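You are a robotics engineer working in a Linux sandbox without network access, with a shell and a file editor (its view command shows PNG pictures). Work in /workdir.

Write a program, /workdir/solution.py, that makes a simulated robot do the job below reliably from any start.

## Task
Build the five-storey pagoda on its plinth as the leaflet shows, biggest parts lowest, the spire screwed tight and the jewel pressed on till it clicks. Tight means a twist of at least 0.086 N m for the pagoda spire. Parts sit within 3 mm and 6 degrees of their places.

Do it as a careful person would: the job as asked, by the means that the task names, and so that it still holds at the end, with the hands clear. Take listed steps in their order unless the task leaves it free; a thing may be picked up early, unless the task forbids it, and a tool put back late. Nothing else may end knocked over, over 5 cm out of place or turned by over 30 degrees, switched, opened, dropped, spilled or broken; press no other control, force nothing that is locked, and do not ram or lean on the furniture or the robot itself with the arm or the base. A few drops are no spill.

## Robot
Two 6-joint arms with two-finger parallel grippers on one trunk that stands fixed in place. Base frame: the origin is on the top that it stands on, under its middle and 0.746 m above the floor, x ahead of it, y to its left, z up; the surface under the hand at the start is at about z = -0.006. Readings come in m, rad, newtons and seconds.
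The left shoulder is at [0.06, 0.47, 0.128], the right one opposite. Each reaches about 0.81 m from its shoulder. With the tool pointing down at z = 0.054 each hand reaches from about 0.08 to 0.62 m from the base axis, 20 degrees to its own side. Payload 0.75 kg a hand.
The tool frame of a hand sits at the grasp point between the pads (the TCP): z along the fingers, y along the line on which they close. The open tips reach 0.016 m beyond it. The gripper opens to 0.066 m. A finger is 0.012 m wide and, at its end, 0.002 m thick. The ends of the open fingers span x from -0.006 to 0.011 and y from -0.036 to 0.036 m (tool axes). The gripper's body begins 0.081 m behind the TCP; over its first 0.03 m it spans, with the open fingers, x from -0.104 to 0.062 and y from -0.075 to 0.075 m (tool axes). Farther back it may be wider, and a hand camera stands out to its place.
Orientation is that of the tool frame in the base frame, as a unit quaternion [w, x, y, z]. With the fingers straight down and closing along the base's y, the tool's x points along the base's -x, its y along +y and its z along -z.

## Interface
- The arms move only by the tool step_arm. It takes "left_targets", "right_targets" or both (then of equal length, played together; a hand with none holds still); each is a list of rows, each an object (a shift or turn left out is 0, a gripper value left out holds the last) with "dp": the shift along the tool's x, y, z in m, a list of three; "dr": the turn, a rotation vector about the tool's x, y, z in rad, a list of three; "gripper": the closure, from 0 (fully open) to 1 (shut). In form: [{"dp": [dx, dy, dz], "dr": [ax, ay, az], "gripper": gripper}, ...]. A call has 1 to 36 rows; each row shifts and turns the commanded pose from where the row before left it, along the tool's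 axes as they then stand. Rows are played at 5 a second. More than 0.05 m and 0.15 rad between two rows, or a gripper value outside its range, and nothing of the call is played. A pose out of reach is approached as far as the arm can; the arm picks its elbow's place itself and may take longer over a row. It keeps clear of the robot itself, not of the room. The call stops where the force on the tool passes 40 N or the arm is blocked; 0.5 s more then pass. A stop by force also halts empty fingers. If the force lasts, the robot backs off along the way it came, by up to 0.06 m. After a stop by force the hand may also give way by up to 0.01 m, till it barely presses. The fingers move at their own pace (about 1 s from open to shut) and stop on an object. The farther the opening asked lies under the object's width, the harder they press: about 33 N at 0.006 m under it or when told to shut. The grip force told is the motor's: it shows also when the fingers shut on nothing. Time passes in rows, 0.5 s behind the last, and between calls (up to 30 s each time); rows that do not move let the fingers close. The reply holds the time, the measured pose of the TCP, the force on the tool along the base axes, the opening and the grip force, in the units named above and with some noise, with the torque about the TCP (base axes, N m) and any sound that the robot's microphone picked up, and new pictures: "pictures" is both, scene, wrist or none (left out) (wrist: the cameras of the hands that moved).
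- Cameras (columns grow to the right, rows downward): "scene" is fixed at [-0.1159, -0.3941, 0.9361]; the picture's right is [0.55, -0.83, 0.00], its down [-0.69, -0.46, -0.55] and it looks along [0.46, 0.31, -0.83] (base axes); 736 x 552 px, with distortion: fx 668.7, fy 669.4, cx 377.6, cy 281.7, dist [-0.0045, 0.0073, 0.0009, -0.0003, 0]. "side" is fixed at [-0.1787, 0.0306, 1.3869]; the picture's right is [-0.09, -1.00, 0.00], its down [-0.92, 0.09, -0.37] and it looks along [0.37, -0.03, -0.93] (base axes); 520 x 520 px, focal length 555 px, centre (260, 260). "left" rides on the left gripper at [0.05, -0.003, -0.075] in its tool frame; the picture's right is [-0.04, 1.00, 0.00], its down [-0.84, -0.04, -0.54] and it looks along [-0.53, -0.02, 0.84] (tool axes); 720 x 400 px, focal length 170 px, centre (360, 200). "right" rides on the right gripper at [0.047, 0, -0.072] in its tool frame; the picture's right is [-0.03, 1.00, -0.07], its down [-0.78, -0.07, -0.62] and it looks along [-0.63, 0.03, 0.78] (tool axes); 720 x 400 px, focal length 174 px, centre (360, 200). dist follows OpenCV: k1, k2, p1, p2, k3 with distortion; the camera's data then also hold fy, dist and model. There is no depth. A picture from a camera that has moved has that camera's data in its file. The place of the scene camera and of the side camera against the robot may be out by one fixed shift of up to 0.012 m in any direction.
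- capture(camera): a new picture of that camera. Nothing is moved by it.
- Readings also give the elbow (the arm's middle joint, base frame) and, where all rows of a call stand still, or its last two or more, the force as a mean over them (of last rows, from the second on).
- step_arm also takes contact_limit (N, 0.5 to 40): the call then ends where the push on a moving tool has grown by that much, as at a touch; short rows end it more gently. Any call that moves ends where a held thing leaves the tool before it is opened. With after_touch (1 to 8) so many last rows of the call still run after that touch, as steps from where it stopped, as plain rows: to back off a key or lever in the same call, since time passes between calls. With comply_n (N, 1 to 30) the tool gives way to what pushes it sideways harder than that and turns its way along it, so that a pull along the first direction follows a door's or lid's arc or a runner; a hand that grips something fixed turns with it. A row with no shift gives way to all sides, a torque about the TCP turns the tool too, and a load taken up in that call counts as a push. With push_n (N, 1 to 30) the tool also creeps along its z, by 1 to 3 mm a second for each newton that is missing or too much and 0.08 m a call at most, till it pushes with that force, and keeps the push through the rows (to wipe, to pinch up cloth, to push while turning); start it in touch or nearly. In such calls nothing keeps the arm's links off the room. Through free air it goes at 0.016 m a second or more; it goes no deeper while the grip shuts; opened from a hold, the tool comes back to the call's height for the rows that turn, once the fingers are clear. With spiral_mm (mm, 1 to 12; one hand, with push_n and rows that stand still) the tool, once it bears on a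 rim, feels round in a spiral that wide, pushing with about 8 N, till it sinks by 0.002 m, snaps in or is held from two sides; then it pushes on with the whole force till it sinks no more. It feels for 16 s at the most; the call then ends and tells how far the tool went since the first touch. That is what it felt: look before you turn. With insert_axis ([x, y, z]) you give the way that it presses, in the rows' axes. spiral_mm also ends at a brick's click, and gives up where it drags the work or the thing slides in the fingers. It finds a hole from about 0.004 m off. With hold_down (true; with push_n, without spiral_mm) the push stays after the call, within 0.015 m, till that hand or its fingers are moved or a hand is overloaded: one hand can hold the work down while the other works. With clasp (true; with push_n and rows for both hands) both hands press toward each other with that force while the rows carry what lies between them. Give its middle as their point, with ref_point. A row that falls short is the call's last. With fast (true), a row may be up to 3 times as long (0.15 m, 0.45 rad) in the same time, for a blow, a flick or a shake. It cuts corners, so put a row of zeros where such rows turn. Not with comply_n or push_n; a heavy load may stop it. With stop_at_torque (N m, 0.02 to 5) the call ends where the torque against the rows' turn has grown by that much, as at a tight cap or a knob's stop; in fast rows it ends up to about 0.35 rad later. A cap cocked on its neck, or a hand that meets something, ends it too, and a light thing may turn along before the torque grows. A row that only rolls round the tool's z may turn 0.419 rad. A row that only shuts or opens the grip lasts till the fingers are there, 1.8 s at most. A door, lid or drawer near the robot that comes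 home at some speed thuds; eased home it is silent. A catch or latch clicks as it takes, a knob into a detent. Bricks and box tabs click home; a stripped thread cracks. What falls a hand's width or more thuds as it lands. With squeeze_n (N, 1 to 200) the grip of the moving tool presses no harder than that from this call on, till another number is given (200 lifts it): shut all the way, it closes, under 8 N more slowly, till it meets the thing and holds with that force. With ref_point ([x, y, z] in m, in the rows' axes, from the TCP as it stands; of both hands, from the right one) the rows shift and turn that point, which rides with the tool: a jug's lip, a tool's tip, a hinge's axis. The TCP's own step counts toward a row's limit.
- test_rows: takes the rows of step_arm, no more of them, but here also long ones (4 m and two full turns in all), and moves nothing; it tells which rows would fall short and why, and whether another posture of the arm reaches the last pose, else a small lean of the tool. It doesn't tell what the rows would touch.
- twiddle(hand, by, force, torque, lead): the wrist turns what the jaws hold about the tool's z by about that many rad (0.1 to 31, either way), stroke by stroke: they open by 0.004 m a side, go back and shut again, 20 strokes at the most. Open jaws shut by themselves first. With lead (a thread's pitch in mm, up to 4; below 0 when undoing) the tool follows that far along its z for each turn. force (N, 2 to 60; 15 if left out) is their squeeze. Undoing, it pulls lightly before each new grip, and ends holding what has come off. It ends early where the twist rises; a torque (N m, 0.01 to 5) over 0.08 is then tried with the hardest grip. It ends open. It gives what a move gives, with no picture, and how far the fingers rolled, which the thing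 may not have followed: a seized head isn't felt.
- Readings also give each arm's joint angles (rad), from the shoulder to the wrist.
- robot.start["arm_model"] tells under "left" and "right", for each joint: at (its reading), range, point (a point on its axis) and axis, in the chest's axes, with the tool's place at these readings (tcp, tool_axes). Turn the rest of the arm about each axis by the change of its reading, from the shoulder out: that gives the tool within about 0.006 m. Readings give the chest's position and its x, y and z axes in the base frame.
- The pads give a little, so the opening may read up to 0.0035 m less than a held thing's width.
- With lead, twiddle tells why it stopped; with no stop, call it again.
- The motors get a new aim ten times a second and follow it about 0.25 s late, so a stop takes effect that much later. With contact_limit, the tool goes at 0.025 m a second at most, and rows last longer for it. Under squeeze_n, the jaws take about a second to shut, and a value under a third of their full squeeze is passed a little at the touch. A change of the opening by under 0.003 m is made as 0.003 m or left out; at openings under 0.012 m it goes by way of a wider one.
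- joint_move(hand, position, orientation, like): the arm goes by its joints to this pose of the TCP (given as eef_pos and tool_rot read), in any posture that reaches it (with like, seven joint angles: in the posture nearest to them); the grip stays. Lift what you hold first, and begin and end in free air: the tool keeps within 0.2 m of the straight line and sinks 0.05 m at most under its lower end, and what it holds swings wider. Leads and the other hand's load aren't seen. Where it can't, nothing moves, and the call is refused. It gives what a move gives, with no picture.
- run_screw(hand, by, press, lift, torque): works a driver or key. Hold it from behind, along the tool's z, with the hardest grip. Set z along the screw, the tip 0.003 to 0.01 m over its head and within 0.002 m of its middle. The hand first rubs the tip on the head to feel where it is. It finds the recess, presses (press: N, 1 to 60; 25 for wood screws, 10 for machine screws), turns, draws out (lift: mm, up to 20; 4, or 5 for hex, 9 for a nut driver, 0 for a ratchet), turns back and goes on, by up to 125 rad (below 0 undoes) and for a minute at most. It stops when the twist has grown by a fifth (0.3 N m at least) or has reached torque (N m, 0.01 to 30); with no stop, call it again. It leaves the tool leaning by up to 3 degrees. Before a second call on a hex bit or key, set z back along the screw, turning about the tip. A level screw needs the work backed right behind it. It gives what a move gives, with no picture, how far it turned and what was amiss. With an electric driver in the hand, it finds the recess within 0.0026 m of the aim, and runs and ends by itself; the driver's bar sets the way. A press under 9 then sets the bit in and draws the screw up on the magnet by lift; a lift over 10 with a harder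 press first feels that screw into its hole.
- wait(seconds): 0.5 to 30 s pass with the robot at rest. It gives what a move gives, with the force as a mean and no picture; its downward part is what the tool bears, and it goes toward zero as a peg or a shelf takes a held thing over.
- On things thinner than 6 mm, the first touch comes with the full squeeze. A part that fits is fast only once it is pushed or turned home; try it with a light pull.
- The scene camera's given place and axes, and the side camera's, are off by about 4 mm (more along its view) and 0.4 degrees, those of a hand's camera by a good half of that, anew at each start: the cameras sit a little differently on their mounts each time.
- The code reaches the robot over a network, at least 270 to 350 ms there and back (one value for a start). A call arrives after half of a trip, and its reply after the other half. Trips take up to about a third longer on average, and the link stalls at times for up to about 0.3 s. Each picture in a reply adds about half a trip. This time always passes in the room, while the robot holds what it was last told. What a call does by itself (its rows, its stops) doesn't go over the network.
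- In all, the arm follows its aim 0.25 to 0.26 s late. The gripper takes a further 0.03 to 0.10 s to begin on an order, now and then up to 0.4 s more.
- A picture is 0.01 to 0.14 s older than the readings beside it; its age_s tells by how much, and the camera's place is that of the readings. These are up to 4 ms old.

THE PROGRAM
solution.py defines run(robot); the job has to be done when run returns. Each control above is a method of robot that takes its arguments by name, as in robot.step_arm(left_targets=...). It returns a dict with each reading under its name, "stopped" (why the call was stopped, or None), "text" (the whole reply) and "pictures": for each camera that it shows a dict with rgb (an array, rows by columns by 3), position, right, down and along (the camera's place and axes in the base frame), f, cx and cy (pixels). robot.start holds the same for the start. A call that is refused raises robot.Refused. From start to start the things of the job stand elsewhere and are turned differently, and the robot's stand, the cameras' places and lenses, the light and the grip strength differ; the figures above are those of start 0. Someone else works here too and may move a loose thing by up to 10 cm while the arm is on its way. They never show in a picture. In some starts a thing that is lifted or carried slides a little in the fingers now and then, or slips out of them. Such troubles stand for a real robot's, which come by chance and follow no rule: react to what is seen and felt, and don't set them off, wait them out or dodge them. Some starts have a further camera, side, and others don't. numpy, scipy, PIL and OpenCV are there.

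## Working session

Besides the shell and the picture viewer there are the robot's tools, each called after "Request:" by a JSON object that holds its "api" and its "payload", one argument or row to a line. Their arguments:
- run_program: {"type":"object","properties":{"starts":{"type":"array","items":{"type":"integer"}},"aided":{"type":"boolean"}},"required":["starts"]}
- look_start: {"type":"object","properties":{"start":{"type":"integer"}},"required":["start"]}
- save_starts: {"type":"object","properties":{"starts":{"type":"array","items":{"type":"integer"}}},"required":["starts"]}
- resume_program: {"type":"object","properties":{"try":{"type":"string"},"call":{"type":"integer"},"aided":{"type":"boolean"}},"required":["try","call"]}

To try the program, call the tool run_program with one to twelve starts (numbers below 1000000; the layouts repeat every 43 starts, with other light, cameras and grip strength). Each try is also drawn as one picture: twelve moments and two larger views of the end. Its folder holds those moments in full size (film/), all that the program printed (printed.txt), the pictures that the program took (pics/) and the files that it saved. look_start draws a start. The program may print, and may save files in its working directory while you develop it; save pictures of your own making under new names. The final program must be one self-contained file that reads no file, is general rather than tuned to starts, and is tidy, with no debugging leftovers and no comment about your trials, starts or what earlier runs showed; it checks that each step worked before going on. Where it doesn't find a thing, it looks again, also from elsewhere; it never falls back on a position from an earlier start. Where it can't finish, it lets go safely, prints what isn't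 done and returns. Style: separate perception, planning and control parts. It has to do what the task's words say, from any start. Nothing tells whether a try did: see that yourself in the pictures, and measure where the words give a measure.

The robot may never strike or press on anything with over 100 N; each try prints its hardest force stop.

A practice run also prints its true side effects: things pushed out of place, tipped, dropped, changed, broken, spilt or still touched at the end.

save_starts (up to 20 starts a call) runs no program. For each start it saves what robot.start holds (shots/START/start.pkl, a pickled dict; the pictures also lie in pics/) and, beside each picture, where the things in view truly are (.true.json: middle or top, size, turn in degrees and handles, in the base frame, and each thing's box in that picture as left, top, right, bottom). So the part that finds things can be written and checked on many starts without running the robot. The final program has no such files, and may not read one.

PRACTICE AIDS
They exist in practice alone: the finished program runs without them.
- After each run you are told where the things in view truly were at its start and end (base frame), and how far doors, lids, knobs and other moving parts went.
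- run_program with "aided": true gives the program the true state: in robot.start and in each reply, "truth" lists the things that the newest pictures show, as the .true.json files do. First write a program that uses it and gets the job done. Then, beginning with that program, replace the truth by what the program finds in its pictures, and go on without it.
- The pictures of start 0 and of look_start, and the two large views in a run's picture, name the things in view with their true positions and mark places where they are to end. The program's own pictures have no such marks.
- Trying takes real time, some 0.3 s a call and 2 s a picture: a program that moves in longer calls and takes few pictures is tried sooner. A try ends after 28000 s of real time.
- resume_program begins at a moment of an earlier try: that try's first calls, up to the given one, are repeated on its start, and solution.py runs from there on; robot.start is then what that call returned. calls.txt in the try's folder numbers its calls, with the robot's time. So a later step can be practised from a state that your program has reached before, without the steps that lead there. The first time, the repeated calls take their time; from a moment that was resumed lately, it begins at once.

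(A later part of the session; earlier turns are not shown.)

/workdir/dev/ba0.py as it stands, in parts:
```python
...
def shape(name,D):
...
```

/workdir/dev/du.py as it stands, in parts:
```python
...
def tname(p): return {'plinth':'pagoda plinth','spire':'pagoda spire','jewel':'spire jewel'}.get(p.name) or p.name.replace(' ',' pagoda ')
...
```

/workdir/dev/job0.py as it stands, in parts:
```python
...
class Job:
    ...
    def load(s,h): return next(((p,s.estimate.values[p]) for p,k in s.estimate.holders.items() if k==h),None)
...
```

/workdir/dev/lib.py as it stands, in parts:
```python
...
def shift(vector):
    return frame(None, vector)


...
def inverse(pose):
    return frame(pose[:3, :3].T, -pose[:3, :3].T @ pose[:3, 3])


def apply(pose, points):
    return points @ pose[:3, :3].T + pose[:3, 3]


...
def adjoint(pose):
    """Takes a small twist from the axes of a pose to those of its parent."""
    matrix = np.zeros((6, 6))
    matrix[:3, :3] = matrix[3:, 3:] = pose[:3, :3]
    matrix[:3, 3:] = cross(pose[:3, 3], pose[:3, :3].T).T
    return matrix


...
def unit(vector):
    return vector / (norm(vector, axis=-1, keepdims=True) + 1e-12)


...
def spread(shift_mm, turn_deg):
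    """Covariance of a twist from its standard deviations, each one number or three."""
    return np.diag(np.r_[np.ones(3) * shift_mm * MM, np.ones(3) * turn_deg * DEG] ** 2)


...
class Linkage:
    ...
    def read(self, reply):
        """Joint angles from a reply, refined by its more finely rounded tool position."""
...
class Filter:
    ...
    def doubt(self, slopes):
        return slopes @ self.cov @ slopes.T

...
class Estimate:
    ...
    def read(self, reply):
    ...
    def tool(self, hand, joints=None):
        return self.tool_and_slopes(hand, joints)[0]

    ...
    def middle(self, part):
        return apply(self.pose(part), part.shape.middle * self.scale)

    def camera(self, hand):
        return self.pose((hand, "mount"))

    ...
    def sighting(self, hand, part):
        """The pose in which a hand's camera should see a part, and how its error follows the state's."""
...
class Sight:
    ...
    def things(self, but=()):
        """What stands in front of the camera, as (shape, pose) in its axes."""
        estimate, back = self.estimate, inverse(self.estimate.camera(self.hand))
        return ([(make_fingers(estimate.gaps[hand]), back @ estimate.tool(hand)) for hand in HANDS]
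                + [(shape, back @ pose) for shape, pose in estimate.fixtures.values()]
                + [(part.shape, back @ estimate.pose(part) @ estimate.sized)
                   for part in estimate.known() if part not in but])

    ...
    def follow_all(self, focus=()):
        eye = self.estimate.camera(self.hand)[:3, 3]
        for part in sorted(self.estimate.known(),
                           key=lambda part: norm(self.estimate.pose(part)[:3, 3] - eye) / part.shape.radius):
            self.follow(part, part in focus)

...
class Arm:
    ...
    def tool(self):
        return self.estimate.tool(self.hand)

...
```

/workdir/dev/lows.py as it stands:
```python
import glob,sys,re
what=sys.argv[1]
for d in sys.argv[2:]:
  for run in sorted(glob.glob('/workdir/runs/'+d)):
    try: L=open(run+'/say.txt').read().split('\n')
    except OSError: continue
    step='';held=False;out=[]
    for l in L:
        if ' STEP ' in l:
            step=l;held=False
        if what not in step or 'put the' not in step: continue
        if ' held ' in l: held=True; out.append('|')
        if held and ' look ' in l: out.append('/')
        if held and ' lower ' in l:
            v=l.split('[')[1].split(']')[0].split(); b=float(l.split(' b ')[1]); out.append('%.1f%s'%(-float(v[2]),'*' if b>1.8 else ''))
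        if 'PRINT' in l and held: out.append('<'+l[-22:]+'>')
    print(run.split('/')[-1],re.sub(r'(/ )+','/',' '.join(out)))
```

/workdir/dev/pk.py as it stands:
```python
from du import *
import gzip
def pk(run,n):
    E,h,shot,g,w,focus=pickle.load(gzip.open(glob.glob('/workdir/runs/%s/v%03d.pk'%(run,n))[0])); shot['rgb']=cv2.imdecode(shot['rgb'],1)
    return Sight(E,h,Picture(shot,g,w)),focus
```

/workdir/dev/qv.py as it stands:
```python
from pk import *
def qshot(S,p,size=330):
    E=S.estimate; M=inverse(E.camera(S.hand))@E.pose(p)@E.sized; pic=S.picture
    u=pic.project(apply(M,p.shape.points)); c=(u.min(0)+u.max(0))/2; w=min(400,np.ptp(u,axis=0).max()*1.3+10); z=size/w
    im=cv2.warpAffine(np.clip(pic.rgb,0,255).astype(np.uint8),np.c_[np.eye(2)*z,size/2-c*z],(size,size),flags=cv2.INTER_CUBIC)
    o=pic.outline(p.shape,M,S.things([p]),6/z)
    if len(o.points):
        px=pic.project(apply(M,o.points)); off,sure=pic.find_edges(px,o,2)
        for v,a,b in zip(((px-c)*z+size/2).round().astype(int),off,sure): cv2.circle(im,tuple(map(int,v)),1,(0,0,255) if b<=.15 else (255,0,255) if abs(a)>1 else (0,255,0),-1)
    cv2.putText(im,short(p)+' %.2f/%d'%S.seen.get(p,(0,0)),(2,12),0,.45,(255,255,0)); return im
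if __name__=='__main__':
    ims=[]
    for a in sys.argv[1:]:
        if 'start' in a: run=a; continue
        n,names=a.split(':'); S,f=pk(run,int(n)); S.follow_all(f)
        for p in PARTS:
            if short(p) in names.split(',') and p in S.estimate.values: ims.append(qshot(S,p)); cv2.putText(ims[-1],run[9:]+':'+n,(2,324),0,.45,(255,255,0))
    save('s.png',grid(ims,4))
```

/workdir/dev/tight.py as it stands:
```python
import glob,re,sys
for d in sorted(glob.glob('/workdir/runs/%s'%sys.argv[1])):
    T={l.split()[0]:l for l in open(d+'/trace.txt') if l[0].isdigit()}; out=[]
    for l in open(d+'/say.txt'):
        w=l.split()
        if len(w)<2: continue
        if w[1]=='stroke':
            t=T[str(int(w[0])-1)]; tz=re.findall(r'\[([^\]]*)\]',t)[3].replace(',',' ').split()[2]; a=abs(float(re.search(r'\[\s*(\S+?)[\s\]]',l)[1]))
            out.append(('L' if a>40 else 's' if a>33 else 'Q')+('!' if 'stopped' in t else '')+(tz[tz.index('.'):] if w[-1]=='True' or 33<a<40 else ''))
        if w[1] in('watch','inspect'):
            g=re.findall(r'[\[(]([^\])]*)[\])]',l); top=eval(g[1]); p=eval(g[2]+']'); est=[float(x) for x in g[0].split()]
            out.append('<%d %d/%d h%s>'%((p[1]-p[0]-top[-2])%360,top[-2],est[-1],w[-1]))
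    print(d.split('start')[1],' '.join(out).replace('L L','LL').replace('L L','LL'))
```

```bash
cd /workdir/dev && cat > jb2.py <<'P'
from pk import *
import rig
PART={'je':JEWEL,'sp':SPIRE}[sys.argv[1]]; key=sys.argv[1]; UNDER=SPIRE if PART is JEWEL else ROOFS[4]
def one(run):
    out=[]
    run=os.path.basename(run); L=open('/workdir/runs/%s/say.txt'%run).read().split('\n'); k=0
    cks=sorted(int(os.path.basename(c)[1:-3]) for c in glob.glob('/workdir/runs/%s/c*.ck'%run))
    for i,l in enumerate(L):
        if ' look ' in l and '| %s['%key in l:
            n=int(l.split()[0]); E=pickle.load(gzip.open('/workdir/runs/%s/v%03d.pk'%(run,n)))[0]
            if PART not in E.holders: k=0; ds=[]; prev=n; continue
            k+=1
            if k>3: continue
            S,f=pk(run,n); E=S.estimate; S.follow_all(f)
            ex,sl=E.sighting(S.hand,PART); am=adjoint(shift(PART.shape.middle))
            ray=unit(inverse(ex)[:3,3]-PART.shape.middle); D=am@spread(.7,3)@am.T; D[:3,:3]+=np.outer(ray,ray)*.006**2
            ft=S.picture.fit(PART.shape,ex,D,S.things([PART]),E.scale)
            ft=ft and S.picture.fit(PART.shape,ft.pose,D,S.things([PART]),E.scale)
            ds.append((norm(apply(ft.pose,PART.shape.middle))-norm(apply(ex,PART.shape.middle)))*1e3 if ft else np.nan)
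            if k==2:
                px,_=pickle.load(gzip.open('/workdir/runs/%s/c%03d.ck'%(run,max(c for c in cks if c<n)))); T=px.T
                je=np.array(l.split('| %s['%key)[1].split(']')[0].split(),float)
                e=lambda p:(E.middle(p)-T[tname(p)]['centre'])*1e3
                w=unit(E.middle(PART)-E.camera(S.hand)[:3,3]); true=-(je-(e(UNDER)+e(ROOFS[4]))/2)@w
                e2,s2=E.sighting(S.hand,UNDER); c=unit(ex[:3,3])
                sd=np.sqrt(E.filter.doubt((c@ex[:3,:3]@sl[:3]-c@e2[:3,:3]@s2[:3])[None])[0,0])*1e3
                S0,f0=pk(run,prev); S0.follow_all(f0); e0,s0=S0.estimate.sighting(S0.hand,PART); sd0=np.sqrt(S0.estimate.filter.doubt((unit(e0[:3,3])@e0[:3,:3]@s0[:3])[None])[0,0])*1e3
                tilt=np.arcsin(-E.tool(S.hand)[2,0])/DEG
            if k==3: out.append((run,n,[true,*ds,sd,sd0,tilt,E.scale/(T['pagoda plinth']['size'][0]/.12)*100-100]))
    return out
if __name__=='__main__':
    from multiprocessing import Pool
    runs=[r for d in sys.argv[2:] for r in sorted(glob.glob('/workdir/runs/'+d))]
    A=[]
    for o in Pool(2).map(one,runs):
        for run,n,r in o: print(run,n,' '.join('%5.1f'%x for x in r)); A.append(r)
    A=np.array(A); print(np.nanmean(A,0).round(2),np.nanstd(A,0).round(2)); m=np.nanmean(A[:,1:4],1); print(np.corrcoef(m,A[:,0])[0,1],np.polyfit(m,A[:,0],1),np.corrcoef(A[:,-1],A[:,0])[0,1])
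P
python3 jb2.py je '03[789]*'
```

```text
037_start54 720   1.2  -3.0  -2.1  -4.9   0.9   0.7 -43.5  -0.9
037_start65 632   0.5  -1.2  -0.1   0.8   1.0   1.1  60.0  -0.8
037_start72 593   5.3  -1.4  -0.9  -0.8   1.0   4.2 -89.1  -1.1
037_start72 661  -2.0  -0.7  -1.2  -0.2   1.0   1.1  74.7  -1.1
037_start76 666  -1.2  -0.5  -0.5  -0.4   1.0   1.2  73.8  -1.0
037_start76 761  -1.3  -2.3  -2.8  -3.7   1.0   1.1  88.8  -1.0
037_start80 668   0.7  -0.0  -1.1  -1.5   0.9   1.0 -75.0  -1.1
037_start81 598  -3.0  -1.7   1.4   1.3   1.0   1.1  75.0  -1.0
037_start82 661   0.7  -1.0  -0.9  -0.6   0.9   1.2 -89.8  -1.2
038_start44 555  -0.7  -1.1  -0.2  -0.3   1.0   0.9  58.8  -1.0
038_start48 768  -3.1  -5.0  -5.7  -5.5   0.9   1.0 -89.3  -0.7
038_start51 618   2.3   1.9   2.3   1.7   1.0   0.7  59.1  -0.8
038_start59 543   0.8   0.4   2.7   2.5   1.1   0.9  60.6  -0.5
038_start63 554   1.0   2.0   2.9   2.7   1.0   0.8  59.0  -0.8
038_start64 587   1.9   2.2   2.7   1.5   1.0   1.0  59.7  -0.8
038_start68 606  -0.2  -0.5  -0.6  -0.1   1.0   0.9  59.6  -0.3
038_start69 530  -0.0  -1.4  -0.1  -0.4   1.0   1.0  59.3  -1.2
038_start70 542  -0.2  -0.6   1.9   1.8   1.0   0.9  59.0  -0.9
038_start74 736   1.1   0.4   0.3  -2.4   1.0   0.9 -89.3  -0.7
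038_start79 620   1.7   2.0   1.6   2.4   1.0   0.9  59.7  -1.3
038_start84 650   1.0   0.7   0.7   0.6   1.1   0.9  59.6  -1.1
039_start101 730   1.0   0.4   0.2   0.3   1.0   0.9  59.0  -0.9
039_start103 657   1.2   0.2   1.3   2.5   1.0   0.9  59.0  -0.8
039_start105 586  -0.2  -0.4   0.9  -0.6   1.0   0.8  59.7  -1.1
039_start109 700   2.5   1.0   2.3   1.8   1.0   0.9  59.4  -0.4
039_start143 590   0.2   0.7   3.3   8.0   1.0   1.0  74.5  -1.3
039_start86 523   1.4  -0.0   0.7  -3.6   1.0   0.7 -29.9  -1.3
039_start92 546   3.7   2.9  -0.3   2.4   1.1   0.7  44.5  -1.2
039_start92 684   1.1   1.4   0.7   1.0   1.0   0.8  29.0  -1.2
039_start93 496  -1.7  -2.1  -0.5  -1.1   1.0   0.8  59.0  -0.9
039_start95 601   1.0   0.9   0.8   0.7   1.0   0.9  59.2  -1.0
039_start98 492   0.6   1.0  -1.1  -0.5   1.0   0.7  43.7  -0.9
039_start99 672  -2.8  -4.9  -4.8  -4.3   1.1   1.1  88.6  -0.5
039_start99 774  -1.1  -2.6  -2.1  -2.9   1.0   0.8  60.2  -0.5
[ 0.39 -0.37  0.05 -0.05  1.01  1.01 34.01 -0.93] [ 1.77  1.82  2.    2.59  0.04  0.57 56.17  0.26]
0.505205992759445 [0.45 0.45] -0.1957593996057575
```

```bash
cd /workdir/dev && python3 jb2.py sp '03[789]*'; cd ..; for w in storey roof; do python3 dev/lows.py $w '03[89]*' | grep -o '| [^|]*' | awk '{n=gsub(/\//,"/"); c[n]++; if(n>2) print} END{for(k in c) print k,c[k]}'; done
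```

```text
037_start48 536  -2.5  -0.7  -0.5  -0.4   0.9   0.7  74.6  -0.5
037_start51 422   1.8  -0.1  -0.3  -0.9   0.9   0.7 -43.2  -0.9
037_start54 426   2.1  -0.8  -0.8  -0.3   0.9   0.7 -45.8  -0.8
037_start65 483   1.9  -0.2   0.3   0.1   1.3   0.8  75.0  -0.8
037_start72 426  -0.1  -1.0  -0.5  -0.4   0.8   0.7  59.8  -1.1
037_start76 442  -0.8  -3.3  -3.5  -2.8   0.9   0.6 -45.5  -1.0
037_start80 408   0.5  -0.1  -0.0  -0.5   0.9   0.6 -44.9  -0.9
037_start81 398   1.0  -1.1  -0.1  -0.4   1.0   0.6 -88.3  -1.0
037_start82 427   2.1   0.2  -0.2  -0.1   0.9   0.7 -44.6  -1.1
038_start44 422  -1.7  -1.4  -0.5  -0.3   0.9   0.8  88.3  -1.0
038_start48 458  -0.7  -2.9  -2.0  -1.7   0.9   0.7 -59.8  -0.7
038_start51 408   0.5  -0.2  -2.1  -1.5   0.8   0.8 -72.5  -0.7
038_start59 415   0.3   0.0  -1.9  -0.3   0.9   0.8 -73.7  -0.4
038_start63 400  -0.7   0.5   0.3   0.2   0.9   0.7  60.0  -0.8
038_start64 419  -0.1  -0.4  -0.6  -0.3   0.9   0.8 -89.6  -0.7
038_start68 452  -0.0  -1.1  -2.0  -2.8   1.0   0.6 -73.7  -0.3
038_start69 400   0.2  -1.2  -0.7  -0.6   0.9   0.8  74.8  -1.1
038_start70 415   1.0  -0.6  -0.3  -1.2   1.0   0.7 -89.0  -0.8
038_start74 592   1.3  -0.6  -0.6  -0.5   0.9   0.8  74.8  -0.7
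038_start79 456  -1.6   0.3   0.1   0.1   1.1   0.8  74.3  -1.2
038_start84 476  -1.2  -0.4  -0.5   0.1   0.8   0.8  75.1  -1.1
038_start84 513  -1.0  -1.0  -0.7  -0.8   0.8   0.8  89.3  -1.1
039_start101 529  -0.4  -0.6  -0.7   0.0   1.0   0.8  74.1  -0.9
039_start103 484  -0.7  -1.7  -1.3  -0.9   0.9   0.7 -58.5  -0.8
039_start105 410   1.9  -0.7  -0.7  -0.2   0.9   0.8 -74.8  -1.1
039_start109 587   1.5   0.0  -1.0  -1.0   0.8   0.6 -43.8  -0.3
039_start143 475  -1.0  -0.0   0.4  -0.1   0.9   0.9  76.1  -1.3
039_start86 392  -0.1  -1.1  -1.1  -0.7   1.0   0.6 -60.1  -1.3
039_start92 379   3.2   0.7  -0.3  -0.3   1.0   0.7 -45.0  -1.2
039_start93 387   0.8  -1.7  -1.4  -1.4   0.9   0.7 -88.8  -0.8
039_start95 409  -0.2  -1.6  -1.7  -1.4   0.9   0.7 -45.1  -0.9
039_start96 506   1.4  -1.2  -1.5  -0.6   0.8   0.6 -43.2  -0.6
039_start98 385   0.3  -1.4  -1.5  -1.1   0.9   0.6 -44.3  -0.9
039_start99 422  -0.6  -2.2  -1.2  -0.9   0.9   0.8 -88.5  -0.5
[  0.25  -0.81  -0.87  -0.7    0.92   0.72 -13.72  -0.86] [ 1.28  0.88  0.83  0.7   0.09  0.08 67.08  0.26]
0.1995359565964105 [0.35 0.53] 0.03104413198181474
| /4.6 2.2* /3.4 1.5* /
| /2.8 2.6* /3.8 2.1* /
| /4.7 2.8* /9.0* /5.7 2.5* /4.4 1.3* /
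| /7.6* /3.7 1.2* /
| /8.0* /5.4 0.4* /
| /10.3* /3.0 1.8* /
| /10.0* /4.2 1.5* /
| /10.0* /9.3* /10.5* /9.9* /10.7* /4.4 1.7* /
| /7.0* /7.1 /9.0* /7.1* /7.4* /7.0* /9.2* /4.9 0.4 /
| /6.9* /4.8 0.8* /
| /9.2* /7.0* /7.2* /4.9 0.6* /
| /7.6* /9.5* /9.8* /3.6 1.4* /
| /7.3* /2.5 0.9* /
| /7.0* /4.6 0.6* /
0 1
2 106
3 9
5 3
7 1
9 1
| /28.4* /23.3 0.7* /
| /25.7* /22.9 0.6 /
| /24.6 16.8* /25.5 0.4 /
| /26.5* /22.6 0.1 /
| /28.2* /26.3* /24.1 0.6* /
| /27.6* /26.5* /27.4* /22.5 0.1 /
| /25.5* /21.6 0.2* /
| /27.3* /23.1 0.5* /
| /26.8 17.0* /26.6 17.0* /27.0 16.8* /24.5 17.1* /26.4 -0.2 /
| /26.2* /22.3 1.1* /
| /27.5* /29.1* /29.5* /21.6 1.2* /
0 1
2 109
3 7
4 1
5 2
6 1
```

```bash
cd /workdir && awk '$1>=167 && $1<=212' runs/039_start96/say.txt | cut -c1-170; echo; awk '$1>=425 && $1<=575' runs/039_start109/say.txt | grep -v 'search\|ro4\[' | cut -c1-150; cd dev; python3 tight.py '039*' | cut -c1-250
```

```text
167 look l ro1:9/0 ro0:9/0 st1:10/1 ro3:10/0 st2:7/0 st3:9/0 | ro1[-4.9  1.9 -2. ] 0/0
167 STEP put the medium storey on 0 t 428.4
167 pick (np.float64(1.2), 'right', 0, 35, False)
171 look r st2:8/1 | st2[-4.7  2.1 -1.7] 0/0
171 search st2[-4.7  2.1 -1.7] 0/0 | not st3 st4 ro2 ro3 ro4
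174 settle [ 0.5  0.6  1.  16.6 -3.7  0.1] b -1.2
175 look r st3:7/1 st4:7/3 sp:7/2 | st2[-4.6  2.2 -1.7] 0/0 UNSEEN
175 search st3[-4.4  2.8 -1.7] 0/0 st4[-4.7  1.5 -1.1] 2/0 | not st2 ro2 ro3 ro4
175 PRINT Trying to put the medium storey on: the medium storey is not where it was.
175 STEP free the hands t 452.6
177 STEP put the medium storey on 1 t 458.2
179 look r ro1:9/6 ro0:10/0 st1:9/1 ro4:9/1 | ro1[-5.5  2.2 -2. ] 1/0
181 look r ro1:9/6 ro0:9/0 pl:10/0 st1:10/1 ro3:9/2 ro4:7/0 | ro1[-5.3  2.3 -1.8] 0/0
183 look r ro1:8/3 pl:9/1 st3:8/3 ro4:7/1 |  UNSEEN
183 search st2[-5.2  2.4 -1.7] 1/0 | not
185 look r ro1:9/0 pl:9/2 ro3:8/1 st2:9/7 st3:8/0 sp:8/1 | st2[-4.9  2.3 -1.2] 0/0
185 search st2[-4.9  2.3 -1.2] 0/0 | not
185 pick (np.float64(1.5), 'right', 0, 35, False)
188 look r st2:9/1 st4:8/1 | st2[-4.8  2.2 -1.1] 0/0
188 search st2[-4.8  2.2 -1.1] 0/0 st4[-4.8  1.5 -1.1] 2/0 | not st3 ro2 ro3 ro4
190 settle [ 1.  -0.1  1.3  0.1 -4.1  2.2] b 0.5
191 look r st3:8/1 st4:7/2 sp:7/0 | st2[-4.8  2.2 -1. ] 0/0 UNSEEN
191 search st3[-4.7  2.8 -1.7] 0/0 st4[-4.8  1.5 -1.2] 2/0 | not st2 ro2 ro3 ro4
191 PRINT Trying to put the medium storey on: the medium storey is not where it was.
191 STEP free the hands t 502.4
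193 STEP put the medium storey on 2 t 507.9
195 look r ro1:9/4 ro0:10/0 pl:10/1 st1:10/0 ro3:8/2 ro4:7/0 | ro1[-5.1  2.4 -2. ] 0/0
197 look r ro1:9/7 ro0:10/0 st1:9/0 ro3:9/1 ro4:7/0 st3:6/1 | ro1[-4.9  2.3 -1.9] 0/0
199 look r ro0:7/1 ro1:7/0 pl:9/0 ro3:9/1 st3:9/1 |  UNSEEN
199 search st2[-4.5  2.3 -1.5] 1/0 | not
201 look r st2:6/3 ro3:9/0 st3:6/1 sp:7/0 | st2[-4.5  2.3 -1.5] 0/0
201 search st2[-4.5  2.3 -1.5] 0/0 | not
201 pick (np.float64(1.4), 'right', 0, 35, False)
204 look r st2:7/2 | st2[-4.6  2.4 -1.5] 0/0
204 search st2[-4.6  2.4 -1.5] 0/0 | not st3 st4 ro2 ro3 ro4
205 settle [ 0.6 -0.5 -0.5 -1.9 -2.2 -2.5] b 0.2
206 look r st3:7/1 sp:7/1 | st2[-4.5  2.4 -1.6] 0/0 UNSEEN
212 settle [ 0.2  1.7  1.5 -0.6  0.2  2.7] b 3.6

425 lower [  0.1   0.2 -17.1  17.9   5.4   0.4] b 6.0
428 settle [-0.2 -0.   0.6  1.2  0.2  0.9] b 0.2
431 settle [ 0.1 -0.2  0.1  5.6  1.4 -2.2] b -2.6
434 lower [  0.1   0.2 -26.4   1.7   0.1  -2.3] b 0.3
440 lower [ 0.2 -0.   0.2  2.8  0.2 -2.9] b 0.7
443 STEP put the spire on 0 t 1007.2
447 look r je:9/2 |  UNSEEN
450 look r sp:9/7 | sp[-3.9 -2.1 -0.6] 94/94
452 permits False
453 permits False
454 permits False
455 permits False
456 permits True
456 pick (np.float64(3.5), 'right', -90, 29, False)
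460 look r sp:8/3 je:10/2 | sp[-3.9 -2.2 -1.3] 94/94
461 settle [-0.3 -0.3 -0.3 -2.8 -2.3  1. ] b -0.6
462 look r sp:8/2 je:9/1 | sp[-3.8 -2.  -1.7] 94/94
463 settle [-0.3 -0.2 -0.4 -0.2  1.2 -0.5] b -1.3
473 lower [ 0.7 -0.  -3.3  3.3  0.2 -3.3] b -1.9
474 PRINT Trying to put the spire on: the fingers didn't get down to the spire.
474 STEP free the hands t 1074.7
476 STEP put the spire on 1 t 1079.5
485 look r je:9/0 |  UNSEEN
487 look r sp:8/6 je:9/1 | sp[-3.6 -1.7 -1.2] 95/94
489 permits False
490 permits False
491 permits True
492 permits False
493 permits False
494 permits True
495 permits True
496 permits True
496 pick (np.float64(6.4), 'right', -90, 29, False)
499 look r sp:8/2 je:10/0 | sp[-3.7 -1.7 -1.9] 95/94
500 settle [ 0.2 -0.4 -0.1 -2.8  1.7 -6.2] b -1.2
501 look r sp:8/1 je:10/0 | sp[-3.8 -1.6 -2.1] 94/94
503 settle [ 0.2 -0.2 -0.   1.9 -3.  -5.6] b -1.0
513 lower [-0.1 -0.8 -4.4  1.3 -0.  -7.5] b -1.0
514 PRINT Trying to put the spire on: the fingers didn't get down to the spire.
514 STEP free the hands t 1155.6
516 STEP put the spire on 2 t 1160.2
525 look r je:8/1 |  UNSEEN
527 look r sp:9/0 je:9/3 | sp[-3.3 -1.6 -2.1] 95/94
529 permits False
530 permits False
531 permits False
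532 permits False
533 permits False
534 permits True
535 permits True
536 permits True
537 permits True
538 permits True
539 permits True
540 permits True
540 pick (np.float64(9.1), 'right', 80, 33, array([ 0.2 , -0.27,  0.01]))
543 look r sp:8/0 je:9/0 | sp[-3.3 -1.7 -2.3] 95/94
545 settle [ 0.7 -0.1  1.  -0.4 -4.6 -2.7] b -1.8
546 look r sp:8/1 je:9/1 | sp[-3.3 -1.8 -2.4] 95/94
548 settle [ 0.7  0.   0.5 -3.3  5.1 -2.9] b -2.3
551 lower [ 0.2 -0.5  0.8 -4.9  4.9 -1.6] b -0.9
554 look r je:9/0 | sp[-4.2 -5.6 -2.4] 95/94 UNSEEN
554 held [-0.2  0.  -0.9  0.   2.4 -0. ] gap -0.6
555 PRINT Trying to put the spire on: the spire slipped out of the fingers.
555 STEP free the hands t 1239.3
557 STEP put the spire on 3 t 1243.5
564 look r ro0:10/0 je:9/1 |  UNSEEN
566 look r ro0:8/0 pl:8/0 sp:7/2 | sp[-4.8 -1.  -2.1] 94/94
566 pick (np.float64(2.6), 'right', -45, 29, False)
569 look r sp:8/2 je:9/2 | sp[-5.  -1.3 -1.7] 93/94
570 settle [-0.7 -0.4 -0.4  1.1 -0.3  6.4] b 0.7
571 look r sp:8/0 je:9/1 | sp[-4.9 -1.3 -1.7] 93/94
573 settle [ 0.2  0.  -0.3  1.   2.2  3.4] b 0.6
575 lower [-0.1  1.1  1.1  3.3  0.7  1.2] b 0.5
101 L!.07 <71 -2/-3 h2.2> s.03 <42 -7/-6 h1.9> s.06 <9 -8/-7 h2.0> L <240 -8/-8 h1.6> L!.03 <239 -8/-7 h1.5> s.04 <205 -8/-8 h1.6> s.01 <172 -9/-8 h1.4> L <43 -9/-9 h1.2> LLLL!.05 <7 -8/-8 h0.4> s.04 <335 -9/-9 h0.4> s.05 <301 -9/-9 h0.3> s.05 <268 -
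103 L!.07 <188 0/-2 h1.5> s.0 <159 -5/-4 h1.1> s.05 <127 -6/-6 h1.2> L <359 -8/-8 h1.2> LL!.05 <229 -7/-8 h1.0> s.07 <196 -8/-8 h0.9> s.08 <163 -9/-9 h0.8> L <34 -9/-8 h0.6> LLLL <241 -9/-9 h-0.2> L.26 <214 -8/-8 h-0.4> s.15 <214 -6/-5 h-0.4> s.19 <2
105 L <224 -5/-5 h1.5> LLLL <66 -6/-6 h0.9> LLLL <301 -9/-9 h0.2> L!.07 <297 -6/-7 h-0.1> s!.1 <297 -8/-8 h0.1> s.1 <291 -10/-9 h-0.1> s.11 <290 -10/-9 h-0.0> s.16 <285 -4/-4 h-0.1> s.2 <284 -5/-4 h-0.2> Q <284 0/-1 h0.1> Q <284 1/0 h0.0> <284 1/1 h0
109 L <1 -1/-3 h1.9> LLLL <208 -5/-6 h1.1> LLLL!.06 <122 -9/-9 h0.3> s.25 <106 -7/-8 h-0.2> s!.14 <106 -8/-8 h-0.2> Q <106 0/0 h-0.0> <106 0/0 h0.5>
143 L <137 -4/-5 h1.7> LLLL <342 -7/-7 h1.1> LLLL!.04 <228 -9/-9 h0.3> s.25 <217 -6/-7 h0.1> s!.05 <218 -10/-9 h-0.1> Q <218 -2/-1 h-0.1> <218 -2/-1 h0.1>
86 L <121 0/-1 h2.4> LLLL <329 -6/-7 h1.6> LLLL <172 -8/-8 h0.6> LL!.08 <19 -8/-9 h0.2> s!.01 <20 -10/-10 h0.1> s.21 <18 -5/-5 h0.1> Q <18 0/0 h0.3> <18 0/0 h0.4>
92 L <225 -7/-8 h2.1> LLLL <70 -10/-10 h1.4> LLLL <271 -9/-10 h0.4> L!.0 <206 -8/-9 h0.2> s.15 <186 -9/-9 h0.0> s!.02 <185 -10/-10 h-0.0> s!.02 <185 -10/-10 h-0.0> Q <186 1/0 h0.1> <186 1/0 h0.0>
93 L <211 -4/-4 h1.4> LLLL <55 -7/-6 h0.6> LLL!.02 <126 -10/-9 h-0.0> s.24 <107 -5/-5 h-0.3> s.2 <108 -8/-6 h-0.5> Q <108 -1/0 h-0.1> <108 -1/0 h-0.2>
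95 L <171 -1/-3 h2.1> LLLL <16 -5/-7 h1.2> LLL.24 <1 -5/-6 h0.6> s.23 <348 -3/-4 h0.3> s.28 <348 0/-1 h0.3> Q <347 -4/-4 h0.3> Q <347 -4/-4 h0.2> Q <348 -3/-3 h0.1> <348 -3/-4 h0.2>
96 
98 L <77 -5/-6 h1.8> LLLL <283 -9/-9 h1.1> LLL.35 <347 -1/-4 h0.2> s.35 <337 -1/-2 h0.1> s.37 <337 -4/-4 h0.2> Q <336 0/0 h0.2> <336 0/-1 h0.1>
99 L <80 -4/-4 h1.7> L!.03 <75 -2/-3 h1.3> s.05 <46 -6/-6 h1.5> s.08 <14 -8/-7 h1.6> L <245 -8/-8 h1.5> LL!.05 <113 -7/-6 h1.0> s.02 <81 -9/-8 h1.0> s.0 <48 -9/-8 h1.0> L!.04 <47 -8/-7 h0.7> s.05 <14 -9/-8 h0.8> s.0 <341 -9/-8 h0.8> L <211 -9/-8 h0.6
```

```bash
cd /workdir && awk '($1>=462 && $1<=474) || ($1>=503 && $1<=513)' runs/039_start109/trace.txt | grep -v '^  ' | cut -c1-220; awk '$1>=204 && $1<=232' runs/039_start96/say.txt | cut -c1-170; cd dev; python3 qv.py 039_start96 171:st2 175:st2 191:st2 206:st2
```

```text
462 [0.0+1.0] 1056.7 step r 1 {'pictures': 'wrist'} [0.1881, -0.3508, 0.0313] [-0.1, -0.1, 0.6] [-0.05, 0.04, 0.03] 0.029 0.0 {}
463 [0.1+1.5] 1059.4 step r 8 {} [0.1874, -0.3504, 0.0207] [-0.2, -1.2, 1.2] [-0.04, 0.08, -0.01] 0.029 0.1 {}
464 [0.0+0.7] 1060.7 step r 2 {} [0.187, -0.3501, 0.0173] [0.1, -1.2, 1.6] [-0.06, 0.09, 0.0] 0.029 0.0 {}
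465 [0.0+0.7] 1061.9 step r 2 {} [0.1868, -0.3507, 0.0146] [0.8, 0.1, 1.7] [-0.07, 0.11, 0.06] 0.029 0.1 {}
466 [0.0+0.7] 1063.2 step r 2 {} [0.1868, -0.3507, 0.0146] [0.4, 0.0, 0.5] [-0.05, 0.02, 0.01] 0.029 0.0 {}
467 [0.0+0.8] 1064.5 step r 2 {} [0.1868, -0.3507, 0.0146] [0.6, 0.7, 1.1] [-0.02, 0.07, 0.02] 0.029 0.1 {}
468 [0.0+0.7] 1065.8 step r 2 {} [0.1868, -0.3507, 0.0146] [-0.2, 0.1, 2.0] [-0.06, 0.1, 0.0] 0.029 0.0 {}
469 [0.0+0.8] 1067.0 step r 2 {} [0.1868, -0.3507, 0.0146] [0.9, 0.9, 1.3] [-0.04, 0.06, 0.02] 0.029 0.0 {}
470 [0.0+0.7] 1068.3 step r 2 {} [0.1868, -0.3507, 0.0146] [0.0, 1.3, 1.5] [-0.09, 0.05, 0.04] 0.029 0.1 {}
471 [0.0+0.7] 1069.5 step r 2 {} [0.1868, -0.3507, 0.0146] [-0.1, 1.2, 1.9] [-0.03, 0.05, 0.03] 0.029 0.2 {}
472 [0.0+0.8] 1070.8 step r 2 {} [0.1868, -0.3507, 0.0146] [1.3, 0.6, 0.2] [-0.05, 0.07, 0.04] 0.029 0.1 {}
473 [0.0+0.8] 1072.1 step r 2 {} [0.1868, -0.3507, 0.0146] [1.1, 1.1, 0.7] [-0.11, 0.03, 0.05] 0.029 0.0 {}
474 [0.0+1.5] 1074.7 step r 9 {} [0.1764, -0.3551, 0.054] [0.0, -0.3, -1.9] [0.03, -0.07, 0.01] 0.029 0.0 {}
503 [0.0+0.7] 1140.3 step r 2 {} [0.1871, -0.3498, 0.0198] [1.6, 1.6, 1.5] [-0.04, 0.09, 0.0] 0.029 0.0 {}
504 [0.0+0.7] 1141.5 step r 2 {} [0.187, -0.3501, 0.0161] [0.5, -0.9, 1.4] [-0.04, 0.03, 0.05] 0.029 0.0 {}
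505 [0.0+0.7] 1142.7 step r 2 {} [0.1876, -0.3496, 0.0151] [0.6, 1.0, 1.6] [-0.06, 0.07, 0.06] 0.029 0.1 {}
506 [0.0+0.7] 1144.0 step r 2 {} [0.1876, -0.3496, 0.0151] [-0.4, 0.3, 2.6] [-0.09, 0.07, 0.06] 0.029 0.1 {}
507 [0.0+0.7] 1145.2 step r 2 {} [0.1876, -0.3496, 0.0151] [0.4, 0.0, 1.9] [-0.05, 0.07, 0.07] 0.029 0.0 {}
508 [0.0+0.7] 1146.5 step r 2 {} [0.1876, -0.3496, 0.0151] [0.0, 0.5, 2.0] [-0.03, 0.06, 0.04] 0.029 0.1 {}
509 [0.0+0.8] 1147.9 step r 2 {} [0.1876, -0.3496, 0.0151] [0.5, 0.5, 2.2] [-0.06, 0.07, 0.0] 0.029 0.1 {}
510 [0.0+0.7] 1149.1 step r 2 {} [0.1876, -0.3496, 0.0151] [-0.1, 0.5, 2.1] [-0.05, 0.08, 0.06] 0.029 0.1 {}
511 [0.0+1.0] 1150.4 step r 2 {} [0.1876, -0.3496, 0.0151] [0.3, 0.3, 1.7] [-0.08, 0.12, 0.05] 0.029 0.1 {}
512 [0.0+0.8] 1151.7 step r 2 {} [0.1876, -0.3496, 0.0151] [0.4, 0.5, 2.0] [-0.03, 0.06, 0.04] 0.029 0.2 {}
513 [0.0+2.5] 1152.9 step r 2 {} [0.1876, -0.3496, 0.0151] [0.1, 0.5, 1.6] [-0.06, 0.05, 0.02] 0.029 0.2 {}
204 look r st2:7/2 | st2[-4.6  2.4 -1.5] 0/0
204 search st2[-4.6  2.4 -1.5] 0/0 | not st3 st4 ro2 ro3 ro4
205 settle [ 0.6 -0.5 -0.5 -1.9 -2.2 -2.5] b 0.2
206 look r st3:7/1 sp:7/1 | st2[-4.5  2.4 -1.6] 0/0 UNSEEN
212 settle [ 0.2  1.7  1.5 -0.6  0.2  2.7] b 3.6
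215 look r st2:7/1 st3:6/0 sp:7/0 | st2[-5.4  2.2 -0.9] 0/0
215 held [ 0.9  0.2 -1.3  9.1  0.3  3.6] gap -1.4
218 look r ro1:9/1 ro0:10/0 st2:7/0 pl:10/1 st1:9/2 st4:7/1 | st2[-5.4  2.2 -1. ] 1/1 ro1[-4.9  2.3 -1.9] 0/0
223 settle [ 0.1  0.3  0.7  7.  -2.1 -0. ] b -3.9
224 look r ro1:9/6 ro0:9/0 st2:8/1 ro2:8/2 st3:6/0 st4:7/1 | st2[-5.8  2.3 -1.6] 1/1
226 settle [-0.1  0.   0.3  2.7 -1.  -0.9] b -0.6
230 lower [-0.4  0.2 -2.7 -1.1 -1.   1.3] b -0.2
231 lower [-0.3  0.4 -0.5 -3.3 -0.3  3. ] b 1.4
```

View /workdir/view/s.png

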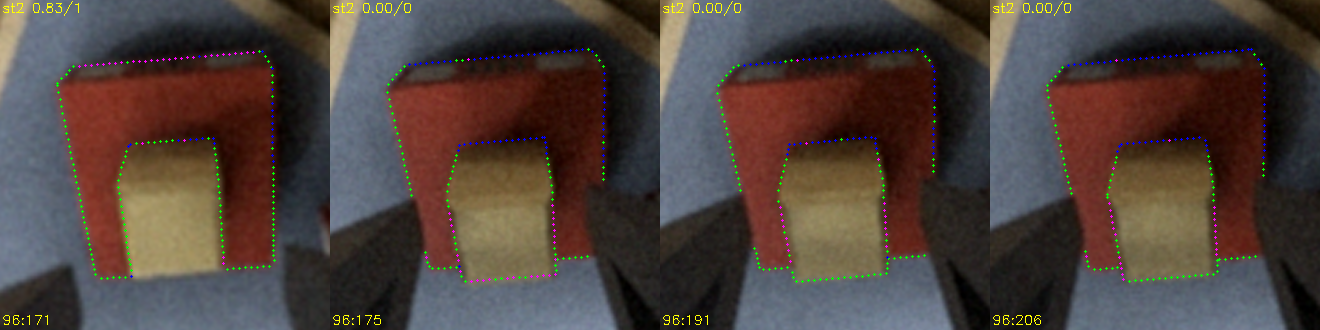

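```bash
cd /workdir && sed -n '464,470p' runs/039_start109/calls.txt | cut -c1-400; cat src/45_grips.py
```

```text
464 1060.7 s step_arm
465 1061.9 s step_arm
466 1063.2 s step_arm
467 1064.5 s step_arm
468 1065.8 s step_arm
469 1067.0 s step_arm
470 1068.3 s step_arm
# ======================================================================================================
# Planning: grips, places, screwing strokes and the press
# ======================================================================================================

TIP_CORNERS = np.array([[-0.001, 0, 0.0165], [0.009, 0, 0.0165]])
PAD_MIDDLE = shift([0.003, 0, 0.008])
PRESS_TILT = -70 * DEG  # lays the backs of the shut fingers level
PRESS_POINT = frame(pointing(0, PRESS_TILT).T, [-0.0055, 0, 0.004])
STAND_OFF = shift(-0.05 * Z)

Pick = namedtuple("Pick", "cost hand grip gap interim", defaults=(np.inf, None, None, None, None))
Strokes = namedtuple("Strokes", "hand tilt first middle last")


def stance(estimate, part):
    """A part's pose with nothing arbitrary in it: a round part has its y axis level, and stands or lies flat."""
    pose = estimate.pose(part)
    if not part.round:
        return pose
    slope = angle(pose[:3, 2], Z)
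    if part is JEWEL and abs(slope - np.pi / 2) < 25 * DEG:
        slope = np.pi / 2
    rotation = turn(Z * heading(pose[:3, 2])) @ turn(Y * slope) if slope > 30 * DEG else None
    return frame(rotation, estimate.middle(part)) @ shift(-part.shape.middle * estimate.scale)


def yaws_of(part, pose=np.eye(4)):
    """The ways round in which the fingers can take a part in some pose."""
    lying = pose[2, 2] < 0.8
    return np.arange(0, 360, 180 if lying and part.round else 15 if part.round else 90) * DEG


def opening(estimate, part):
    return min(FULL_GAP, part.hold_width * estimate.scale + (0.012 if part.round else 0.016))


def lifted(tool):
    return shift(0.05 * Z) @ tool


def peg_height(estimate):
    """How far the peg, stud or pin that takes the next part stands out over its seat."""
    tops = [apply(estimate.pose(part), Z * part.height * estimate.scale)[2] for part in estimate.tower]
    return max(tops) - estimate.seat()[2, 3]


def screwing_pose(estimate, yaw, tilt):
    return frame(pointing(yaw, tilt), apply(estimate.pose(SPIRE), Z * 0.028 * estimate.scale)) @ inverse(PAD_MIDDLE)


def pressing_pose(estimate, yaw):
    return frame(turn(Z * yaw), apply(estimate.pose(JEWEL), Z * JEWEL.height * estimate.scale)) @ inverse(PRESS_POINT)


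class Planner:
    """Chooses how to handle one part. With `whim` the choices vary, so that a retry differs from the last try.
    `permits(hand, tool, gap)` tells whether the robot lets a hand come that near to itself, and `snags` are
    places at which a fingertip may have been stopped."""

    def __init__(self, estimate, part, whim=0, permits=lambda hand, tool, gap: True, snags=()):
        self.estimate, self.part, self.permits, self.snags = estimate, part, permits, snags
        self.whim, self.random = min(whim, 2) * 0.4, np.random.default_rng(whim)
        self.around = {hand: Surroundings(estimate, hand, (part, *HANDS)) for hand in HANDS}
        self.boards, self.gap, self.seat_costs = estimate.boards(), opening(estimate, part), {}

    def effort(self, hand, tools, gap):
        return self.around[hand].effort(tools, gap) + self.whim * self.random.random()

    def square_grip(self, yaw, tilt):
        """The pads take a storey's peg or a roof's balcony, as low down as they can."""
        roof = self.part.kind == "roof"
        grip = frame(pointing(yaw, tilt)) @ shift([-0.003, 0, -0.013 if roof else -0.006])
        lowest = self.part.hold_low * self.estimate.scale + (0.5 * MM if roof else 3 * MM)
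        return abs(tilt) * (2 if tilt > 0 else 3), shift(Z * (lowest - apply(grip, TIP_CORNERS)[:, 2].min())) @ grip

    def snagging(self, blades):
        """How likely the fingers are to come down on a board, or where they have been stopped before."""
        nearness = 0.0025 - distance_to(self.boards, blades + 0.002 * Z).min()
        before = [norm(blades - snag, axis=1).min() for snag in self.snags]
        return 2 * np.clip(nearness / MM, 0, 6) + 2 * np.exp(-np.square(before) / 0.004 ** 2).sum()

    def round_grip(self, pose, rotation, height, gap):
        """The pads take a round part across its axis at some height, reaching as far past it as the ground lets them."""
        underside = apply(pose @ self.estimate.sized, self.part.shape.points)[:, 2].min()
        choices, forward = [(np.inf, None)], pose[:3, :3] @ rotation[:, 2]
        for aside in 0, -2.5 * MM, 2.5 * MM:
            grip = frame(rotation, Z * height * self.estimate.scale) @ shift(X * aside - TIP_CORNERS.mean(0))
            blades = apply(pose @ grip, blade_ends(gap))
            deepest = min(5.5 * MM, (blades[:, 2].min() - underside - 0.5 * MM) / max(0.2, -forward[2]))
            choices += [(4 * MM / bite + bool(aside) + self.snagging(blades + bite * forward), grip @ shift(Z * bite))
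                        for bite in np.arange(deepest, 2 * MM, -MM)]
        return min(choices, key=lambda entry: entry[0])

    def grips(self, pose):
        """The ways to hold the part in some pose, as (cost, tilt in degrees, the tool in the part's axes)."""
        tilts = (30, 45, 60, 75, 90) if self.part.round else (0, 15, 30, 45, 60, 75)
        for tilt, yaw in itertools.product(sorted({*tilts, *-np.array(tilts)}), yaws_of(self.part, pose)):
            if self.part.round:
                height = (self.part.hold_low + self.part.hold_high) / 2
                cost, grip = self.round_grip(pose, pointing(yaw, tilt * DEG), height, self.gap)
                yield cost + abs(abs(tilt) - 45) / 45, tilt, grip
            elif abs(tilt) <= 45 or self.part.kind == "storey":
                cost, grip = self.square_grip(yaw, tilt * DEG)
                yield cost, tilt, grip

    def seat(self, hand, grip):
        """The easiest way round to put the part on the tower with some grip: (cost, yaw)."""
        above, choices = shift(Z * (peg_height(self.estimate) + 0.02)), []
        for yaw in yaws_of(self.part):
            tool = self.estimate.seat(yaw) @ grip
            choices.append((self.effort(hand, [tool, above @ tool, tool @ STAND_OFF], self.gap + 0.01), yaw))
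        return min(choices)

    def approach(self, hand, tool, gap):
        """The effort of getting to a grip and away with the part."""
        effort = self.effort(hand, [tool, tool @ STAND_OFF, lifted(tool)], gap)
        return effort + np.exp((0.15 - norm(apply(tool, -0.04 * Z) - self.estimate.links[hand].foot)) / 0.02)

    def direct_pick(self, pose):
        """The best grip that takes the part from some pose straight to the tower."""
        best = Pick()
        for (cost, tilt, grip), hand in itertools.product(sorted(self.grips(pose), key=lambda entry: entry[0]), HANDS):
            if cost < best.cost:
                cost += self.approach(hand, pose @ grip, self.gap)
            if cost < best.cost:
                if (hand, tilt) not in self.seat_costs:
                    self.seat_costs[hand, tilt] = self.seat(hand, grip)[0]
                cost += self.seat_costs[hand, tilt]
            if cost < best.cost and self.permits(hand, pose @ grip, self.gap):
                best = Pick(cost, hand, grip, self.gap)
        return best

    def makeshift_grips(self, pose):
        """Grips that only have to carry the part, as (cost, grip, gap). Of a part that doesn't stand, a storey's
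        walls will do, and a round part may be taken askew."""
        part, scale = self.part, self.estimate.scale
        if pose[2, 2] > 0.8:
            yield from ((cost, grip, self.gap) for cost, _, grip in self.grips(pose))
        elif part.kind == "storey":
            for yaw, tilt in box(yaws_of(part), np.arange(-165, 180, 15) * DEG):
                grip = frame(pointing(yaw, tilt), Z * 0.6 * part.seat * scale) @ inverse(PAD_MIDDLE)
                yield 2 * angle((pose @ grip)[:3, 2], -Z), grip, min(FULL_GAP, part.width * scale + 0.014)
        else:
            height = part.shape.middle[2] if part is JEWEL else (part.hold_low + part.hold_high) / 2
            for skew, tilt, room in box(np.arange(0, 360, 15) * DEG, np.arange(-60, 61, 15) * DEG, (0.012, 0.005)):
                if part is JEWEL or abs(np.sin(skew)) < 0.6:
                    gap = round(part.hold_width * scale + 0.006 * min(1, 1.5 * abs(np.sin(skew))) + room, 3)
                    rotation = pose[:3, :3].T @ pointing(heading(pose[:, 2]) + skew, tilt)
                    cost, grip = self.round_grip(pose, rotation, height, gap)
                    yield cost + abs(tilt) + abs(np.sin(skew)) + 3 * np.sin(2 * skew) ** 2 + 0.006 / room, grip, gap

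    def relay_pick(self, pose):
        """The best grip that takes the part to an interim place from which it can go to the tower."""
        picks = [Pick(2 + cost + self.approach(hand, pose @ grip, gap), hand, grip, gap)
                 for (cost, grip, gap), hand in itertools.product(self.makeshift_grips(pose), HANDS) if cost < np.inf]
        picks = (pick for pick in sorted(picks, key=lambda pick: pick.cost)
                 if pick.cost < np.inf and self.permits(pick.hand, pose @ pick.grip, pick.gap))
        for pick in itertools.islice(picks, 3):
            places = itertools.islice(self.resting_places(pick.hand, pick.grip, pose), 12)
            cost, interim = min(((self.direct_pick(place).cost + 0.05 * rank, place) for rank, place in
                                 enumerate(places)), key=lambda entry: entry[0], default=(np.inf, None))
            if cost < np.inf:
                return pick._replace(interim=interim)
        return Pick()

    def pick(self):
        """How to take the part: straight to the tower or, where that is hard, to an interim place."""
        pose = stance(self.estimate, self.part)
        direct = self.direct_pick(pose)
        return direct if direct.cost < 5 else min(direct, self.relay_pick(pose), key=lambda pick: pick.cost)

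    def resting_places(self, hand, grip, pose):
        """Poses on free, level ground in which a hand can lay the part down the way that it lies in `pose`."""
        part, cloud = self.part, self.around[hand].cloud
        spots = np.array(box(np.arange(0.12, 0.45, 0.02), np.arange(-0.4, 0.41, 0.02)))
        room = cKDTree(cloud[:, :2]).query(spots)[0] - part.shape.radius
        order = np.argsort(0.2 * norm(spots - pose[:2, 3], axis=1) + 0.1 * np.abs(spots[:, 1]) - np.minimum(room, 0.06))
        tried = np.zeros((0, 2))
        for spot in spots[order][room[order] > 0.01]:
            patch = np.insert(spot + lattice(7) * (0.8 * part.shape.radius + 0.02), 2, self.estimate.table, axis=1)
            ground = self.estimate.table + BOARD_HEIGHT * (distance_to(self.boards, patch) < 0)
            if np.ptp(ground) > 0 or (norm(tried - spot, axis=1) < 0.07).any():
                continue
            tried, choices = np.vstack([tried, spot]), []
            for yaw in np.arange(0, 360, 30) * DEG:
                laid = frame(turn(Z * yaw) @ pose[:3, :3], [*spot, 0]) @ shift(-part.shape.middle)
                laid = shift(Z * (ground[0] - apply(laid @ self.estimate.sized, part.shape.points)[:, 2].min())) @ laid
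                choices.append((self.effort(hand, [laid @ grip, lifted(laid @ grip)], self.gap), laid))
            yield from (laid for cost, laid in sorted(choices, key=lambda entry: entry[0])[:3] if cost < np.inf)

    def strokes(self):
        """The hand, the tilt and the headings of the tool that give the longest clockwise strokes on the spire."""
        choices = []
        for hand, tilt in itertools.product(HANDS, np.array([20, 30, 40, 50]) * DEG):
            middle = self.around[hand].outward(self.estimate.middle(SPIRE))

            def easy(yaw):
                return self.around[hand].effort([screwing_pose(self.estimate, yaw, tilt)], 0.05) < 1.5

            ends = [[middle, *itertools.takewhile(easy, middle + side * np.arange(0, 66, 5) * DEG)][-1]
                    for side in (1, -1)]
            if ends[0] - ends[1] > 45 * DEG:
                effort = self.effort(hand, [screwing_pose(self.estimate, yaw, tilt) for yaw in ends], 0.05)
                choices.append((ends[1] - ends[0] + abs(tilt - 30 * DEG) + 0.5 * effort,
                                Strokes(hand, tilt, ends[0], middle, ends[1])))
        return min(choices)[1] if choices else None

    def press(self):
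        """The hand and the heading of the tool for pressing on the jewel: (cost, hand, yaw)."""
        tools = {yaw: pressing_pose(self.estimate, yaw) for yaw in np.arange(0, 360, 10) * DEG}
        return min((self.effort(hand, [tool, shift(0.02 * Z) @ tool @ STAND_OFF], 0), hand, yaw)
                   for hand in HANDS for yaw, tool in tools.items())
```

```bash
cd /workdir && grep -rhoI "[^,{]*joints allow[^}]*" runs/*/printed.txt runs/*/trace.txt 2>/dev/null | sed 's/[0-9.]\+/N/g' | sort | uniq -c | sort -rn | head -5 | cut -c1-500; cat runs/03[6789]*/trace.txt | grep -v '^  ' | grep -o '{[^{]*}$' | sed 's/[0-9.]\+/N/g' | cut -c1-260 | sort | uniq -c | sort -rn | head -20
```

```text
      1 right joints allow a turn about the tool's z of: [N, -N]
      1  "right joints allow a turn about the tool's z of", 'chest position', 'chest axes', 'truth', 'pictures']
  22905 {}
    486 {'every row is in reach': ''}
    144 {'stops so far': 'N, the hardest at N N'}
     40 {'stopped': 'stopped in row N (left hand): the torque grew by the amount asked; the commanded pose is now the measured one', 'stopped in row N (left hand)': 'the torque grew by the amount asked; the commanded pose is now the measured one'}
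     31 {'stopped': 'stopped in row N (right hand): the torque grew by the amount asked; the commanded pose is now the measured one', 'stopped in row N (right hand)': 'the torque grew by the amount asked; the commanded pose is now the measured one'}
     30 {'heard': 'snap'}
     23 {'right hand would fall short': "row N (row N: the arm would meet the robot's body; short by N m and N rad; no clear posture reaches the last pose from here; it does with the tool turned by [-N, N, N] rad about the base axes)"}
     11 {'right hand would fall short': "row N, N, N (row N: the arm would meet the robot's body; short by N m and N rad; no clear posture reaches the last pose from here; it does with the tool turned by [-N, -N, N] rad about the base axes)"}
     11 {'right hand would fall short': "row N, N (row N: the arm would meet the robot's body; short by N m and N rad; no clear posture reaches the last pose from here; it does with the tool turned by [-N, -N, N] rad about the base axes)"}
     10 {'right hand would fall short': "row N, N (row N: the arm would meet the robot's body; short by N m and N rad; no clear posture reaches the last pose from here; it does with the tool turned by [-N, N, -N] rad about the base axes)"}
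     10 {'right hand would fall short': "row N (row N: the arm would meet the robot's body; short by N m and N rad; no clear posture reaches the last pose from here; it does with the tool turned by [-N, -N, N] rad about the base axes)"}
      9 {'stopped': 'stopped in row N (right hand): the held thing left the tool; the commanded pose is now the measured one', 'stopped in row N (right hand)': 'the held thing left the tool; the commanded pose is now the measured one'}
      8 {'right hand would fall short': "row N, N, N (row N: the arm would meet the robot's body; short by N m and N rad; no clear posture reaches the last pose from here)"}
      8 {'right hand would fall short': "row N (row N: the arm would meet the robot's body; short by N m and N rad; no clear posture reaches the last pose from here; it does with the tool turned by [-N, -N, -N] rad about the base axes)"}
      8 {'right hand out of reach, approached as far as the arm can': "row N (row N: the arm would meet the robot's body; short by N m and N rad)", 'stops so far': 'N, the hardest at N N'}
      7 {'stopped': 'stopped in row N (right hand): the force on the tool passed its limit at N N (the readings are from after the stop); the commanded pose is now the measured one', 'stops so far': 'N, the hardest at N N', 'stopped in row N (right hand)': 'the force 
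      7 {'right hand would fall short': "row N, N, N (row N: the arm would meet the robot's body; short by N m and N rad; no clear posture reaches the last pose from here; it does with the tool turned by [-N, N, N] rad about the base axes)"}
      7 {'right hand would fall short': "row N, N (row N: the arm would meet the robot's body; short by N m and N rad; no clear posture reaches the last pose from here; it does with the tool turned by [-N, N, N] rad about the base axes)"}
      6 {'right hand would fall short': "row N, N, N (row N: the arm would meet the robot's body; short by N m and N rad; no clear posture reaches the last pose from here; it does with the tool turned by [-N, N, -N] rad about the base axes)"}
      5 {'stopped': 'stopped in row N (left hand): the held thing left the tool; the commanded pose is now the measured one', 'stopped in row N (left hand)': 'the held thing left the tool; the commanded pose is now the measured one'}
```

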